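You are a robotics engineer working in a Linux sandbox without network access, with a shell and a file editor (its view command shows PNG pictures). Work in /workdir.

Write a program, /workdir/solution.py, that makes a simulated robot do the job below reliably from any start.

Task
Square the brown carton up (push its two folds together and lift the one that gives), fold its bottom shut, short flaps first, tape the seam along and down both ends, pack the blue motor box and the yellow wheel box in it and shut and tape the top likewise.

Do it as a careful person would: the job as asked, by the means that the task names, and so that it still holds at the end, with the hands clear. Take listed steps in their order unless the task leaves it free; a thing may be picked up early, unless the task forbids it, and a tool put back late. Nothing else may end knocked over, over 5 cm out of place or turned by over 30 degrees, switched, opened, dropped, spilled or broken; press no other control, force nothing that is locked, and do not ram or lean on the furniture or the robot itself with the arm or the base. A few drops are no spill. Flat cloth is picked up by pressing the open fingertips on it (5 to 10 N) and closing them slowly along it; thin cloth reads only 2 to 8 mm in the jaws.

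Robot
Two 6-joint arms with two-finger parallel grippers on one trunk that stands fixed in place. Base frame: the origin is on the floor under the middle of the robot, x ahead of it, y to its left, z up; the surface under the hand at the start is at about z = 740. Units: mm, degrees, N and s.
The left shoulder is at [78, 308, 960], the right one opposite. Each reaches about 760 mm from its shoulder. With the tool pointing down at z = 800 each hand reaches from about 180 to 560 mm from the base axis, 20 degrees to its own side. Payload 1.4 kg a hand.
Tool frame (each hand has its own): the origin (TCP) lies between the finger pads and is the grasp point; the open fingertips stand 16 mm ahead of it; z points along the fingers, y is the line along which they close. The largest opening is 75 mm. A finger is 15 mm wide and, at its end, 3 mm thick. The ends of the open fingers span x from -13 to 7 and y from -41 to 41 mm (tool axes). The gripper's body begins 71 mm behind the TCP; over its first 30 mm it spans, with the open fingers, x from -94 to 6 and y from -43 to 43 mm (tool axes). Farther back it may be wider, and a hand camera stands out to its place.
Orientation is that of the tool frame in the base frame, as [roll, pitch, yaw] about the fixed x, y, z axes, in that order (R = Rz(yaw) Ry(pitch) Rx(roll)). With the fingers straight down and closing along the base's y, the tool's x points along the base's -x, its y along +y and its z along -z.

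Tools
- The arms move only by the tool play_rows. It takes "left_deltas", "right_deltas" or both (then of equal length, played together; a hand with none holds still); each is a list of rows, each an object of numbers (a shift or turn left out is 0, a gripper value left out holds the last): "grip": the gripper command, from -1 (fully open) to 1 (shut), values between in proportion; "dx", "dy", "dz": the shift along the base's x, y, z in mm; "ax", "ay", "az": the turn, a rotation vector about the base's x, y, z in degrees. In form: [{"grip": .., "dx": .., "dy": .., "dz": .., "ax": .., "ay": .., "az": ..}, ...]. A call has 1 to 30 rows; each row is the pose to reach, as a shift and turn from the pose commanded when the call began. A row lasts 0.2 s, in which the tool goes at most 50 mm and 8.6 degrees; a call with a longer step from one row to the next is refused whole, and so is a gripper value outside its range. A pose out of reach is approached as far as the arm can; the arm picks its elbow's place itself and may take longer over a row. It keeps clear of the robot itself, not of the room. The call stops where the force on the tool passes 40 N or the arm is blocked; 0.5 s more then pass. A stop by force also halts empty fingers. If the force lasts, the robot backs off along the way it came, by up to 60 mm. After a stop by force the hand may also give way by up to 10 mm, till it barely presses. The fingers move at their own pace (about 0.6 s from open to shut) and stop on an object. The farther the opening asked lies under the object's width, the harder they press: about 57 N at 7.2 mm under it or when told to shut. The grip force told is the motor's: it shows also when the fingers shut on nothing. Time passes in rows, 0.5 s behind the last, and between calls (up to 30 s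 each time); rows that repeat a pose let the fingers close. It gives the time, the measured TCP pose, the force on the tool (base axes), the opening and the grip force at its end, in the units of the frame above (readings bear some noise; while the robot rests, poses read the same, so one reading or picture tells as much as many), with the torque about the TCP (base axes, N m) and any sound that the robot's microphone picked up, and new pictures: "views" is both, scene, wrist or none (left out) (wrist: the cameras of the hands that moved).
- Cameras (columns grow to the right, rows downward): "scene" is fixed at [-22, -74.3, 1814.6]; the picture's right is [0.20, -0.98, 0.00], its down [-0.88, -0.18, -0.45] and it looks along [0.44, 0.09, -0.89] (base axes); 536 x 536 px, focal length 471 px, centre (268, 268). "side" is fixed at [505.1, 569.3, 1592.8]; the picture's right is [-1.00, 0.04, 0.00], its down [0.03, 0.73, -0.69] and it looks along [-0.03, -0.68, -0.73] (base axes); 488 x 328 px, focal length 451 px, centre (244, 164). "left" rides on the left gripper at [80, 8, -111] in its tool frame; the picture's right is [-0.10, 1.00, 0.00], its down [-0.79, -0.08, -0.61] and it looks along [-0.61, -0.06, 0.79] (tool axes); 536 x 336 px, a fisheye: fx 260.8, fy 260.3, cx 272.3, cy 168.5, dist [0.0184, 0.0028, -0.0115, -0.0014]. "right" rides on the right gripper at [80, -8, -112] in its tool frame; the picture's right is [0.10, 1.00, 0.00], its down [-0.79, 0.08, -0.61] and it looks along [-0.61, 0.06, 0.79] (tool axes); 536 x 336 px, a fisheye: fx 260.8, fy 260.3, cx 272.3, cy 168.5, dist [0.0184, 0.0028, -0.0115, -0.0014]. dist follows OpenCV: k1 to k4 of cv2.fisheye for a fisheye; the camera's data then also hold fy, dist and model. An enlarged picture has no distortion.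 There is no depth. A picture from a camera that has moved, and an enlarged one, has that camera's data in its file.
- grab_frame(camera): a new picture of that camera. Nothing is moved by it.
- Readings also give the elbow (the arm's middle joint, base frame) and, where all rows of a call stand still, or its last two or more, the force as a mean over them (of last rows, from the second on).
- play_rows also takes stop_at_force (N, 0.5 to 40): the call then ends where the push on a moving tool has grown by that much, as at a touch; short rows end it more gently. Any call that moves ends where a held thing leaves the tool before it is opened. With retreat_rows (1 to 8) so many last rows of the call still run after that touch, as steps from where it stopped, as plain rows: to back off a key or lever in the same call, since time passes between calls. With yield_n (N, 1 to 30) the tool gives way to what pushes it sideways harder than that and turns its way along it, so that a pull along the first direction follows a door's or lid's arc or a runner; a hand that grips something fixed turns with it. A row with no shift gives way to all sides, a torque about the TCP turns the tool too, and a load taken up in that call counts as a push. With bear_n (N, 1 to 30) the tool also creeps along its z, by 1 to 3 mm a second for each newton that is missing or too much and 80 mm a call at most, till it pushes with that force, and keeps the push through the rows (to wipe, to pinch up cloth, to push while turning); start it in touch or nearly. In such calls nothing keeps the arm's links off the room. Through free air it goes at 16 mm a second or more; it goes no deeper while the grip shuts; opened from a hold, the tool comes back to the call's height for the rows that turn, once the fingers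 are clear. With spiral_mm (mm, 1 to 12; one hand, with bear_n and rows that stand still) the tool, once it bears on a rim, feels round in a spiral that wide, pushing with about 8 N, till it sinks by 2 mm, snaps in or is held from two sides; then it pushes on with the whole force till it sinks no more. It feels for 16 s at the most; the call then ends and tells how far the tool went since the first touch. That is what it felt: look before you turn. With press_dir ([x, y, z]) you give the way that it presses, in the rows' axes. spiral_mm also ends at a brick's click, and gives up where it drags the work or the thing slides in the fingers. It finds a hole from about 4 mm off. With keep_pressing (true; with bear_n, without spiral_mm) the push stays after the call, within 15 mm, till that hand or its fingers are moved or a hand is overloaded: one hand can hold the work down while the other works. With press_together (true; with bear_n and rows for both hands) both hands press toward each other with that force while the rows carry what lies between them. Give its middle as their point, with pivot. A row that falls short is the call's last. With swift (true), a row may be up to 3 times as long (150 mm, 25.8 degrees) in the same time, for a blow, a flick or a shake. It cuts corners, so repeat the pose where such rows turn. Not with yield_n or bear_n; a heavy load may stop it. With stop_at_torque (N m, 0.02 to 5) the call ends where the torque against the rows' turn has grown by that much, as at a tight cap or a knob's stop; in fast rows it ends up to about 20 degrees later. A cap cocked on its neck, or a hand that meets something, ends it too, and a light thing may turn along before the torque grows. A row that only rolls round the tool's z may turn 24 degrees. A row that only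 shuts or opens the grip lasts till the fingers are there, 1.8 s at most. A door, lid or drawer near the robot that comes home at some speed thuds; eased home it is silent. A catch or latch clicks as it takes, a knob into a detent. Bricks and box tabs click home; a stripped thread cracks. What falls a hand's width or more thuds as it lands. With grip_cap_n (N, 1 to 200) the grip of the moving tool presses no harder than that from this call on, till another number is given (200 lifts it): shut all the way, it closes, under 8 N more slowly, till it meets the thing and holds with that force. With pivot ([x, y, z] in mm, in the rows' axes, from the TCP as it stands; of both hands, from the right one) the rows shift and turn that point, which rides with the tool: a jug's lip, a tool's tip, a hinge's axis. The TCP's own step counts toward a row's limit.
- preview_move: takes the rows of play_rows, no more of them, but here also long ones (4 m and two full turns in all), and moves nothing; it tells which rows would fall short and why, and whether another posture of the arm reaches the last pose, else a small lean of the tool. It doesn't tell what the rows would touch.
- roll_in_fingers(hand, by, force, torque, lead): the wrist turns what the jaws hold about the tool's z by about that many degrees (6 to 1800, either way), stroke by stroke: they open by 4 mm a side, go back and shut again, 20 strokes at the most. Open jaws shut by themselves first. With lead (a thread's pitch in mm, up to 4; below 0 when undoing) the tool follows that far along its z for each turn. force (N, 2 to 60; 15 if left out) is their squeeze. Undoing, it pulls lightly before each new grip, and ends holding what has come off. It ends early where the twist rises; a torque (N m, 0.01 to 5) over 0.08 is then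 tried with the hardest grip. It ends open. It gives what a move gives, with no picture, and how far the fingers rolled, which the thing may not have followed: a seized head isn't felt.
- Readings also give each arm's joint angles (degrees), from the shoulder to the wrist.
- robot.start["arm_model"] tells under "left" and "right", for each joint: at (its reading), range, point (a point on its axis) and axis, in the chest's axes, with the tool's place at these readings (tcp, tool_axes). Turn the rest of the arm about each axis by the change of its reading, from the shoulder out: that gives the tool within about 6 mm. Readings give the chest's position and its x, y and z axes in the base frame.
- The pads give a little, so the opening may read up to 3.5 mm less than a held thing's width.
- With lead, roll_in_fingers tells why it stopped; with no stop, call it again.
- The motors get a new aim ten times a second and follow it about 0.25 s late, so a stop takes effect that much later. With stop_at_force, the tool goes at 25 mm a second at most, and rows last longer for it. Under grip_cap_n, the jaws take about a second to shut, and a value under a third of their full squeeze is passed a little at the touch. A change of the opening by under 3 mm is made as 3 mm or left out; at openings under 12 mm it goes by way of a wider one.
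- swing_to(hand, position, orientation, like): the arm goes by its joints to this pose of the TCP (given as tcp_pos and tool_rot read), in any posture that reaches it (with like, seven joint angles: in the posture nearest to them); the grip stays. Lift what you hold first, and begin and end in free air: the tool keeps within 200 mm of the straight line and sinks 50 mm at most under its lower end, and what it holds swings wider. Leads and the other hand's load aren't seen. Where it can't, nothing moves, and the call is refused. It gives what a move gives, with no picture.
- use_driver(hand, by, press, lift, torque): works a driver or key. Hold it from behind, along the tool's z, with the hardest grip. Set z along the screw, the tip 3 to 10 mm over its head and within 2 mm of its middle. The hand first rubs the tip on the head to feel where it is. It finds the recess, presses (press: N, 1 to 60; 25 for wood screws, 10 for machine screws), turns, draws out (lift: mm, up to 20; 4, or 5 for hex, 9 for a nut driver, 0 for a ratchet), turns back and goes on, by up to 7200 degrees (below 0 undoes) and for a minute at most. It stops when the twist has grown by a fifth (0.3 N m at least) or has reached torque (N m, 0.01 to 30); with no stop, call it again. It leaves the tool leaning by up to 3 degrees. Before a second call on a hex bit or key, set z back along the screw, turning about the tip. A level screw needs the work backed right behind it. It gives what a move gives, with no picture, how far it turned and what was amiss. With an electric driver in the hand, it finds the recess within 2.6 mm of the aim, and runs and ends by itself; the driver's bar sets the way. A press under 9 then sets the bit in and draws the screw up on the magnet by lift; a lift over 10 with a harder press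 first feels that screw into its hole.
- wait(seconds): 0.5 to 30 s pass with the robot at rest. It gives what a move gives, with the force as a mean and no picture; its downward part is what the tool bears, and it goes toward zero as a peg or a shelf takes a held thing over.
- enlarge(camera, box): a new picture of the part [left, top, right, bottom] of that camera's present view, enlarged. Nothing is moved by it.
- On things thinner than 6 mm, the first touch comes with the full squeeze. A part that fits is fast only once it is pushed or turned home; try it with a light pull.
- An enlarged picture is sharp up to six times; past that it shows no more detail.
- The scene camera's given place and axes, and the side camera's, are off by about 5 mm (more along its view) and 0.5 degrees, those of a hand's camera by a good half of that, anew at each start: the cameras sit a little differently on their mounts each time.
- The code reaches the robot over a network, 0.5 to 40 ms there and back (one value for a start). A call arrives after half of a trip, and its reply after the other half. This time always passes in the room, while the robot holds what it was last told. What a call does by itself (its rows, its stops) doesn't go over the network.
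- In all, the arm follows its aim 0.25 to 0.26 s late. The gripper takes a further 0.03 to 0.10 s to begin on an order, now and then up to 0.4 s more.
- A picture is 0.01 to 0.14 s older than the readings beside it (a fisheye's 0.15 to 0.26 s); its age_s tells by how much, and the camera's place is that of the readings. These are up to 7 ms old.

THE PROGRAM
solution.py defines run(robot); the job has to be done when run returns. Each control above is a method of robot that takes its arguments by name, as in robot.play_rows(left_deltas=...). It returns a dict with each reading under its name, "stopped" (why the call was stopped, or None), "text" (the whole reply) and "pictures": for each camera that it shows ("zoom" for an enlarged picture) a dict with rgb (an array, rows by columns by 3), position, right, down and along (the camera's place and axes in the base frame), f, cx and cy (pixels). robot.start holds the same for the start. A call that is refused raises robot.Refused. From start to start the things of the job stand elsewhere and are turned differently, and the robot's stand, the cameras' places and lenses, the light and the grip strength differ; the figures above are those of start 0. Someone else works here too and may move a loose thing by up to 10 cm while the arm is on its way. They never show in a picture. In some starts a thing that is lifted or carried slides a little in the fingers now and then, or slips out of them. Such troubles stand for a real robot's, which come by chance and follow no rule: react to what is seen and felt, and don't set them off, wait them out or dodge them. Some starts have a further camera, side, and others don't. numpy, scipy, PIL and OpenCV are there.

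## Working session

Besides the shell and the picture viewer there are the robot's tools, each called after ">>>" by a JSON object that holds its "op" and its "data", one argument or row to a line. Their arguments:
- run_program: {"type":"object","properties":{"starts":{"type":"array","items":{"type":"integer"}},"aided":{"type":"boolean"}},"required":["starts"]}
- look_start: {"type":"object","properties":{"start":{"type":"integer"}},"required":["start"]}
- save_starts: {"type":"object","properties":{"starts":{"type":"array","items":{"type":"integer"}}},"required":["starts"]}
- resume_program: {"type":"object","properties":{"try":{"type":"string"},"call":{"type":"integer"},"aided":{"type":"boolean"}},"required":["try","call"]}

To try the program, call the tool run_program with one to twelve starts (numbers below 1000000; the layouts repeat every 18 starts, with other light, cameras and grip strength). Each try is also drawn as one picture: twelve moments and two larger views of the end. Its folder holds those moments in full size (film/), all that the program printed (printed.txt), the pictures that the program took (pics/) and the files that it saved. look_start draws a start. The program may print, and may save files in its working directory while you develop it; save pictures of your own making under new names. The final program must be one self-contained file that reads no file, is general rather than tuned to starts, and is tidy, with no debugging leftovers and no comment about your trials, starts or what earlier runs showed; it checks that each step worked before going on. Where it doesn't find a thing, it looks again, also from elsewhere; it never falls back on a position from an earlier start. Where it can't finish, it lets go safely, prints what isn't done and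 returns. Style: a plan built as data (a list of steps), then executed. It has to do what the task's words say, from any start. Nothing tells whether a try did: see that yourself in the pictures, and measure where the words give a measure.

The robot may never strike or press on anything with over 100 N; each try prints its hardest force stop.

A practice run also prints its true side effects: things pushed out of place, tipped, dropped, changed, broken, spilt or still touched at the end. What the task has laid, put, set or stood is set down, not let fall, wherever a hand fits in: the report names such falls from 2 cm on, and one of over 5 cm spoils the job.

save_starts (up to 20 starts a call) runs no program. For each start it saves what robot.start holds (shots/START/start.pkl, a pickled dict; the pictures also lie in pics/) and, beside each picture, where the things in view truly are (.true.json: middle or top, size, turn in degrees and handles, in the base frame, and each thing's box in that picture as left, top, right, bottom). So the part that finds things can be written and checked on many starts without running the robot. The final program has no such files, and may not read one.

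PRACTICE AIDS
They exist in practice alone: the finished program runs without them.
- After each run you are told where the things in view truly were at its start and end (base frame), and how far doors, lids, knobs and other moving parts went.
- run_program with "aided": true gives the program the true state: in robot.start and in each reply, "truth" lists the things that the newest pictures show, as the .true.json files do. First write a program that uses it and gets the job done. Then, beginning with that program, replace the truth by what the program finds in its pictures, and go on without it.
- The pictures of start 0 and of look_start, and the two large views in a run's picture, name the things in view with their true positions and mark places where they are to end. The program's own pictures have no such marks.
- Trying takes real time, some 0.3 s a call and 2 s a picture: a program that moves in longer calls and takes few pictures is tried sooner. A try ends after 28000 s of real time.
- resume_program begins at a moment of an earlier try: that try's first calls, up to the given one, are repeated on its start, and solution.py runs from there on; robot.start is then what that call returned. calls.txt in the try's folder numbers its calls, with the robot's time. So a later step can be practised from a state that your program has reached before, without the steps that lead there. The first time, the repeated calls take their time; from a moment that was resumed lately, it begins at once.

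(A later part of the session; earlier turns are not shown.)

```bash
cd /workdir; ls; wc -l src/*; cat dev/c1.py
```

```text
dev
pics
runs
shots
solution.py
src
start0
v
  113 src/10_geometry.py
  115 src/20_arm.py
   81 src/30_plan.py
   78 src/40_hands.py
  187 src/50_things.py
  180 src/55_sight.py
  272 src/60_strokes.py
  131 src/65_places.py
  413 src/70_job.py
 1570 total
import pickle
def screens(hands):
    S=[corners(TRUNK[0]._replace(half=TRUNK[0].half+12))]+[corners(s) for s in TRUNK[2:]]
    return S+[p for h in SIDE for p in arm_parts(h,joints(h,*hands.pose(h))[0],hands.width(h))]
def run(robot):
    r=Count(robot); hands=Hands(r); keep=[]
    def look(cam,tag='',zoom=None):
        rep=r.enlarge(camera=cam,box=zoom) if zoom else r.grab_frame(camera=cam)
        p=rep['pictures']['zoom' if zoom else cam]
        keep.append((cam,tag,p,{k:v for k,v in hands.read.items() if k not in('pictures','truth','text')},dict(hands.told)))
        return Picture(p,screens(hands))
    q=hands.q('right'); up=vec(q[0],-15,95,78,90,q[5])
    hands.follow({'right':np.linspace(q,up,4)[1:].tolist()+np.linspace(up,vec(-38,-15,95,78,90,-38),5)[1:].tolist()},35,rest=2)
    p=look('scene','first'); board,qual=find_board(p); bench=find_bench([(p,1),(look('left','first'),0.5),(look('right','first'),0.5)],board)
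    print('board',board,qual,'bench',bench[:2])
    b=Body.__new__(Body); b.hands=hands; b.bench=bench; b.carton=b.gun=None; b.boxes={}; b.load={h:() for h in SIDE}; b.log=print
    b.withdraw(['left'])
    p=look('scene','clear'); flat=seek(p,bench,Sleeve(0*UP,0,2),'card').thing
    c=project(p.camera,board.spot(vec(-215,215,215,-215),vec(-5,-5,310,310))); lo,hi=np.clip(c.min(0),0,536),np.clip(c.max(0),0,536)
    look('scene','zoom',[int(v) for v in (*lo,*hi)])
    mid=(flat.at(-85)+board.at(0,30,60))/2
    rng=np.random.default_rng(1); floor=[block(bench.centre+UP*TABLE,bench.yaw,1200,600,130)]
    for hand in SIDE:
        q=rng.uniform(LOWEST+12,HIGHEST-12,(60000,6)); q[:,0]=rng.uniform(-40,90,len(q)); L=chain(hand,q)
        eye=L.tcp+L.R@vec(80,0,-111); ax=L.R@unit(vec(-0.35,0,0.94)); d=mid-eye
        ok=(dot(unit(d),ax)>cos(22))&(size(d)>300)&(size(d)<620)&(eye[:,2]>900)&(L.tcp[:,2]<1100)&(dot(eye-board.at(),board.across)<-80)
        q=q[ok]; cen,rad=hull(chain(hand,q),75); room=b.room()+floor+arm_solids(OTHER[hand],hands.q(OTHER[hand]))
        q=q[((distance(cen,room)-rad).min(-1)>45)&((cen[...,2]-rad).min(-1)>790)]
        pick=[0]
        for k in range(11): pick.append(np.argmax(np.min([size((q-q[j])*vec(1,1,1,1,1,.5)) for j in pick],0)))
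        pick=pick[:len(q)]; order=[]; now=hands.q(hand)
        while pick: j=min(pick,key=lambda j:size(q[j]-now)); pick.remove(j); order.append(j); now=q[j]
        print(hand,len(q))
        for j in order+order[-3:-6:-2]:
            try: b.travel({hand:q[j]},least=15)
            except Trouble as e: print(e); continue
            hands.wait(0.5); look(hand,'cal')
        b.withdraw([hand])
    pickle.dump(keep,open('keep.pkl','wb'))
```

```bash
cd /workdir; cat src/10_geometry* src/20_arm* src/30_plan*
```

```text
import itertools
import math
from collections import namedtuple

import cv2
import numpy as np
from scipy.spatial.transform import Rotation

# ----------------------------------------------------------------------------------------- geometry
# Lengths are in mm, angles in degrees and forces in N, all in the base frame.

D2R = math.pi / 180
UP = np.array([0.0, 0.0, 1.0])
FLAT = np.array([1.0, 1.0, 0.0])
TABLE = 740.0


def vec(*values):
    return np.array(values, float)


def size(v):
    return np.linalg.norm(v, axis=-1)


def unit(v):
    v = np.asarray(v, float)
    return v / (size(v)[..., None] + 1e-12)


def dot(a, b):
    return np.sum(a * b, -1)


def sin(angle):
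    return np.sin(np.multiply(angle, D2R))


def cos(angle):
    return np.cos(np.multiply(angle, D2R))


def atan2(y, x):
    return np.arctan2(y, x) / D2R


def wrap(angle, period=360):
    return (angle + period / 2) % period - period / 2


def mix(a, b, angle):
    """The direction a, turned by an angle towards the direction b at right angles to it."""
    return a * cos(angle)[..., None] + b * sin(angle)[..., None]


def heading(angle):
    return mix(vec(1, 0, 0), vec(0, 1, 0), angle)


def bearing(v):
    return atan2(v[..., 1], v[..., 0])


def turn(rotvec):
    rotvec = np.asarray(rotvec, float)
    return Rotation.from_rotvec(rotvec.reshape(-1, 3) * D2R).as_matrix().reshape(rotvec.shape + (3,))


def turn_between(start, end):
    return Rotation.from_matrix(end @ start.T).as_rotvec() / D2R


def axes(z, x):
    """The orientation whose z axis is z and whose x axis is as near to x as it can be."""
    z = unit(z)
    x = unit(x - z * dot(x, z))
    return np.column_stack([x, np.cross(z, x), z])


Solid = namedtuple('Solid', 'centre axes half')


def block(centre, yaw, *lengths):
    return Solid(centre, turn(UP * yaw), vec(*lengths) / 2)


def corners(solid):
    return solid.centre + (np.array(list(itertools.product((-1, 1), repeat=3))) * solid.half) @ solid.axes.T


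def distance(points, solids):
    """Signed distance from each point to the nearest solid."""
    flat = points.reshape(-1, 3).astype(np.float32)
    best = np.full(len(flat), 500, np.float32)
    for centre, R, half in solids:
        x, y, z = np.abs(R.T.astype(np.float32) @ flat.T - (centre @ R).astype(np.float32)[:, None]) \
            - half.astype(np.float32)[:, None]
        outside = np.sqrt(np.maximum(x, 0) ** 2 + np.maximum(y, 0) ** 2 + np.maximum(z, 0) ** 2)
        np.minimum(best, outside + np.minimum(np.maximum(np.maximum(x, y), z), 0), out=best)
    return best.reshape(points.shape[:-1])


def search(cost, start, spread, rounds=10, crowd=120, shrink=0.72):
    """Minimises a cost that rates many candidates at once, by a narrowing random search."""
    noise = np.random.default_rng(0)
    best = np.atleast_2d(np.asarray(start, float))
    for i in range(rounds):
        parents = best[noise.integers(len(best), size=crowd)]
        tried = np.vstack([best, parents + noise.normal(size=parents.shape) * spread * shrink ** i])
        best = tried[np.argsort(cost(tried))[:4]]
    return best[0]


# ---------------------------------------------------------------------------------------- arm model

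SIDE = {'left': 1.0, 'right': -1.0}
OTHER = {'left': 'right', 'right': 'left'}
MOUNT = {hand: vec(60, 300 * side, 960) for hand, side in SIDE.items()}
LOWEST, HIGHEST = vec(-148, -88, 22, -88, 2, -118), vec(173, 118, 175, 88, 178, 118)
SHOULDER, UPPER_ARM, FOREARM, CRANK, WRIST = 20.0, 264.0, 252.2, 13.76, 74.0
TOOL = vec(44.5, 0, 166.1)
STIFFNESS = vec(245, 240, 135, 17, 15, 10) * 1000 * D2R    # N mm for each degree
WIDEST = 75.0
TIP = vec(2, 0, 12)                                        # middle of the shut fingers' end
TRUNK = [block(vec(25, 0, 865), 0, 270, 840, 64), block(vec(-60, 0, 1350), 0, 90, 90, 1000)] \
    + [block(mount - UP * 20, 0, 110, 110, 130) for mount in MOUNT.values()]

# The hand as balls (x, y, z, radius) in the tool frame; a finger's y counts from its pad.
FINGER = np.array([(x, y, z, r) for xs, y, z, r in (
    ((2, -8), 3, -6, 5), ((2, -12, -26), 4, -22, 6), ((0, -21, -42), 9, -41, 10),
    ((-5, -30, -55, -78), 15, -61, 15)) for x in xs], float)
PALM = np.array([(x, y, -83, 14) for x in (-7, -32, -57, -81) for y in (-31, 0, 31)] + [
    (-44.5, 0, -112, 31), (-44.5, 0, -140, 32),
    (10, 0, -115, 13), (35, 0, -117, 13), (60, 0, -120, 13), (87, 0, -123, 19)], float)
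# The arm as balls: after which joint, how far towards the next one, radius.
LIMBS = ((1, 0.6, 45), (1, 1.0, 52), (2, 0.25, 42), (2, 0.5, 42), (2, 0.75, 42), (2, 1.0, 45),
         (3, 0.5, 42), (4, 0.0, 35), (4, 0.5, 34), (4, 1.0, 36))

Chain = namedtuple('Chain', 'tcp R origins axes')


def chain(hand, q):
    """Tool pose, joint origins and joint axes for joint angles."""
    side = SIDE[hand]
    q = np.moveaxis(np.asarray(q, float), -1, 0)
    out = heading(-side * q[0])
    across = np.cross(UP, out)
    pitch = q[1] + q[2] + q[3]
    shoulder = MOUNT[hand] + SHOULDER * out
    elbow = shoulder + UPPER_ARM * mix(UP, out, q[1])
    wrist = elbow + FOREARM * mix(UP, out, q[1] + q[2] - CRANK)
    hub = wrist + WRIST * mix(UP, out, pitch)
    under = mix(UP, out, pitch + 90)
    z = mix(mix(UP, out, pitch), across, side * (q[4] - 90))
    x = mix(under, np.cross(z, under), -side * q[5])
    R = np.stack([x, np.cross(z, x), z], -1)
    motor = hub - 72 * under
    return Chain(hub + R @ TOOL, R, np.stack([MOUNT[hand] + 0 * out, shoulder, elbow, wrist, motor, hub], -2),
                 np.stack([-side * UP + 0 * out, across, across, across, -side * under, -side * z], -2))


def joints(hand, tcp, R):
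    """Joint angles for a tool pose, and how much farther the arm could stretch."""
    side = SIDE[hand]
    hub = tcp - R @ TOOL - MOUNT[hand]
    out = unit(hub * FLAT)
    x, z = R[..., 0], R[..., 2]
    pitch = atan2(dot(z, out), z[..., 2]) % 360
    ahead = dot(hub, out) - SHOULDER - WRIST * sin(pitch)
    above = hub[..., 2] - WRIST * cos(pitch)
    span = np.hypot(ahead, above)
    bend = np.arccos(np.clip((span ** 2 - UPPER_ARM ** 2 - FOREARM ** 2) / (2 * UPPER_ARM * FOREARM), -1, 1)) / D2R
    lift = atan2(ahead, above) - atan2(FOREARM * sin(bend), UPPER_ARM + FOREARM * cos(bend))
    swing = np.arcsin(np.clip(dot(z, np.cross(UP, out)), -1, 1)) / D2R
    under = mix(UP, out, pitch + 90)
    roll = atan2(dot(np.cross(under, x), z), dot(under, x))
    q = np.stack([-side * bearing(hub), lift, bend + CRANK, pitch - lift - bend - CRANK,
                  90 + side * swing, -side * roll], -1)
    return q, UPPER_ARM + FOREARM - span


def give(links, at, force):
    """How far the soft joints must be told beyond their angles to push with a force at a point."""
    return dot(np.cross(links.axes, at[..., None, :] - links.origins), force[..., None, :]) / STIFFNESS


def slack(q):
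    return np.minimum(q - LOWEST, HIGHEST - q).min(-1)


def hull(links, width, load=()):
    """Centres and radii of balls that cover the hand, what it holds and the arm."""
    fingers = [(FINGER + vec(0, width / 2, 0, 0)) * vec(1, sign, 1, 1) for sign in (1, -1)]
    balls = np.vstack(fingers + [PALM, np.reshape(load, (-1, 4))])
    centres = links.tcp[..., None, :] + balls[:, :3] @ np.swapaxes(links.R, -1, -2)
    o = links.origins
    limbs = np.stack([o[..., k, :] * (1 - u) + o[..., k + 1, :] * u for k, u, _ in LIMBS], -2)
    return np.concatenate([centres, limbs], -2), np.append(balls[:, 3], [r for _, _, r in LIMBS])


def arm_solids(hand, q, width=WIDEST):
    """An arm as an obstacle for the other one."""
    links = chain(hand, q)
    parts = [Solid(links.tcp + links.R @ vec(*centre), links.R, vec(*half)) for centre, half in (
        ((-10, 0, -8), (20, width / 2 + 10, 24)), ((-42, 0, -62), (52, max(45, width / 2 + 30), 32)),
        ((-44, 0, -135), (32, 32, 45)), ((50, 0, -120), (55, 20, 20)))]
    for k in (1, 2, 3, 4):
        a, b = links.origins[k:k + 2]
        parts.append(Solid((a + b) / 2, axes(b - a, links.axes[3]), vec(38, 38, size(b - a) / 2 + 32)))
    return parts


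def arm_parts(hand, q, width):
    """An arm as it hides things in a picture."""
    links = chain(hand, q)
    finger = (FINGER[:, None, :3] + (FINGER[:, None, 3:] + 1) * np.vstack([np.eye(3), -np.eye(3)])).reshape(-1, 3)
    finger = np.vstack([finger, [(x, y, 17) for x in (-5, 8) for y in (-1, 4)]]) + vec(0, width / 2, 0)
    rail = corners(block(vec(-44, 0, -84), 0, 108, 96, 32))
    return [links.tcp + part @ links.R.T for part in (finger, finger * vec(1, -1, 1), rail)] \
        + [corners(solid._replace(half=solid.half + 8)) for solid in arm_solids(hand, q, width)[2:]]


def moved(hand, q, by):
    """Joint angles for the same tool pose, shifted."""
    links = chain(hand, q)
    return joints(hand, links.tcp + by, links.R)[0]


# ---------------------------------------------------------------------------------- motion planning

# One station of a stroke: where the working point of the hand is, the tool's usual orientation there,
# the force with which it pushes, the jaws' opening, the shape that the work has by then, and the share
# of the stroke's freedom to lean that applies there.
Station = namedtuple('Station', 'at R push width solids loose', defaults=(0 * UP, 0.0, (), 1.0))
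Stroke = namedtuple('Stroke', 'q at point widths margin cost')


def shortfall(margin, wanted):
    return np.maximum(wanted - margin, 0) ** 2 + 12 * np.maximum(-margin, 0) ** 2


def aim(hand, stations, room, point=TIP, lean=(0, 0, 0), drift=1.0, loath=0.002, load=(), weight=None, rounds=10):
    """Joint commands for a stroke. The tool may depart from its usual orientation by up to lean about
    its own axes, so as to keep within the joints' ranges and clear of the room; drift is how much
    that departure may change along the stroke. Weight is (tool point, N) of what the hand carries."""
    at, usual, push = (np.array([station[k] for station in stations], float) for k in range(3))
    along = np.linspace(-1, 1, len(stations))[:, None] * drift
    lean = vec(*lean) * vec(*(station.loose for station in stations))[:, None]

    def rate(choice):
        away = choice[:, None, :3] + choice[:, None, 3:] * along
        tilt = away[..., :2] / np.maximum(size(away[..., :2]), 1)[..., None]
        away = np.concatenate([tilt, np.clip(away[..., 2:], -1, 1)], -1) * lean
        R = usual @ turn(away * FLAT) @ turn(away * UP)
        q, stretch = joints(hand, at - R @ point, R)
        links = chain(hand, q)
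        told = q + give(links, at, push)
        if weight:
            told = told + give(links, links.tcp + links.R @ weight[0], UP * weight[1])
        free = np.minimum(np.minimum(slack(q), slack(told)), 0.6 * stretch)
        far, near = [], []
        for k, station in enumerate(stations):
            centres, radii = hull(Chain(*(part[:, k] for part in links)), station.width, load)
            above = centres[..., 2] - radii - TABLE + 24 * (radii < 11)
            far.append(np.minimum(distance(centres, room) - radii, above + 8).min(-1))
            near.append((distance(centres, station.solids) - radii).min(-1))
        far, near = np.stack(far, 1), np.stack(near, 1)
        cost = (shortfall(free, 12) + 0.5 * shortfall(0.6 * stretch, 12) + shortfall(far / 2, 12)
                + shortfall(near, 12) + loath * dot(away * vec(1, 1, 0.4), away)).mean(1) \
            + 0.002 * (np.diff(q, axis=1) ** 2).sum((1, 2))
        return told, np.minimum(free, np.minimum(far, near + 3)).min(1), cost

    choice = np.zeros(6)
    if lean.any():
        choice = search(lambda c: rate(c)[2], choice, vec(0.6, 0.6, 0.5, 0.2, 0.2, 0.15), rounds)
    told, margin, cost = rate(choice[None])
    return Stroke(told[0], at, point, [station.width for station in stations], margin[0], cost[0])


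def apart(strokes):
    """The least clearance between the arms while they play their strokes in step."""
    left, right = strokes['left'], strokes['right']
    balls = [hull(chain('left', q), width) for q, width in zip(left.q, left.widths)]
    return min((distance(centres, arm_solids('right', q, width)) - radii).min()
               for (centres, radii), q, width in zip(balls, right.q, right.widths))


def route(hand, start, goal, room, width, load=()):
    """A curve in joint space through free air, and its least clearance away from its ends."""
    t = np.linspace(0, 1, 31)[:, None]
    wanted = np.minimum(45, 8 + 300 * np.minimum(t, 1 - t))[:, 0]

    def rate(bulge):
        q = start + (goal - start) * t + 3 * t * (1 - t) * ((1 - t) * bulge[:, None, :6] + t * bulge[:, None, 6:])
        centres, radii = hull(chain(hand, q), width, load)
        clear = (np.minimum(distance(centres, room), centres[..., 2] - TABLE) - radii).min(-1)
        travel = size(np.diff(centres[:, :, 0], axis=1)).sum(1)
        cost = (shortfall(clear, wanted) + 10 * shortfall(slack(q), 6)).mean(1) \
            + 0.01 * travel + 0.001 * dot(bulge, bulge)
        return q, clear, cost

    bulge = np.zeros(12)
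    if (rate(bulge[None])[1][0] < 0.8 * wanted).any():
        raised = [np.tile(vec(0, -25, 5, 0, 0, 0) * k, 2) for k in range(3)]
        bulge = search(lambda b: rate(b)[2], raised, 20, rounds=9, crowd=70, shrink=0.78)
    q, clear, _ = rate(bulge[None])
    return q[0], clear[0, 3:-3].min()
```

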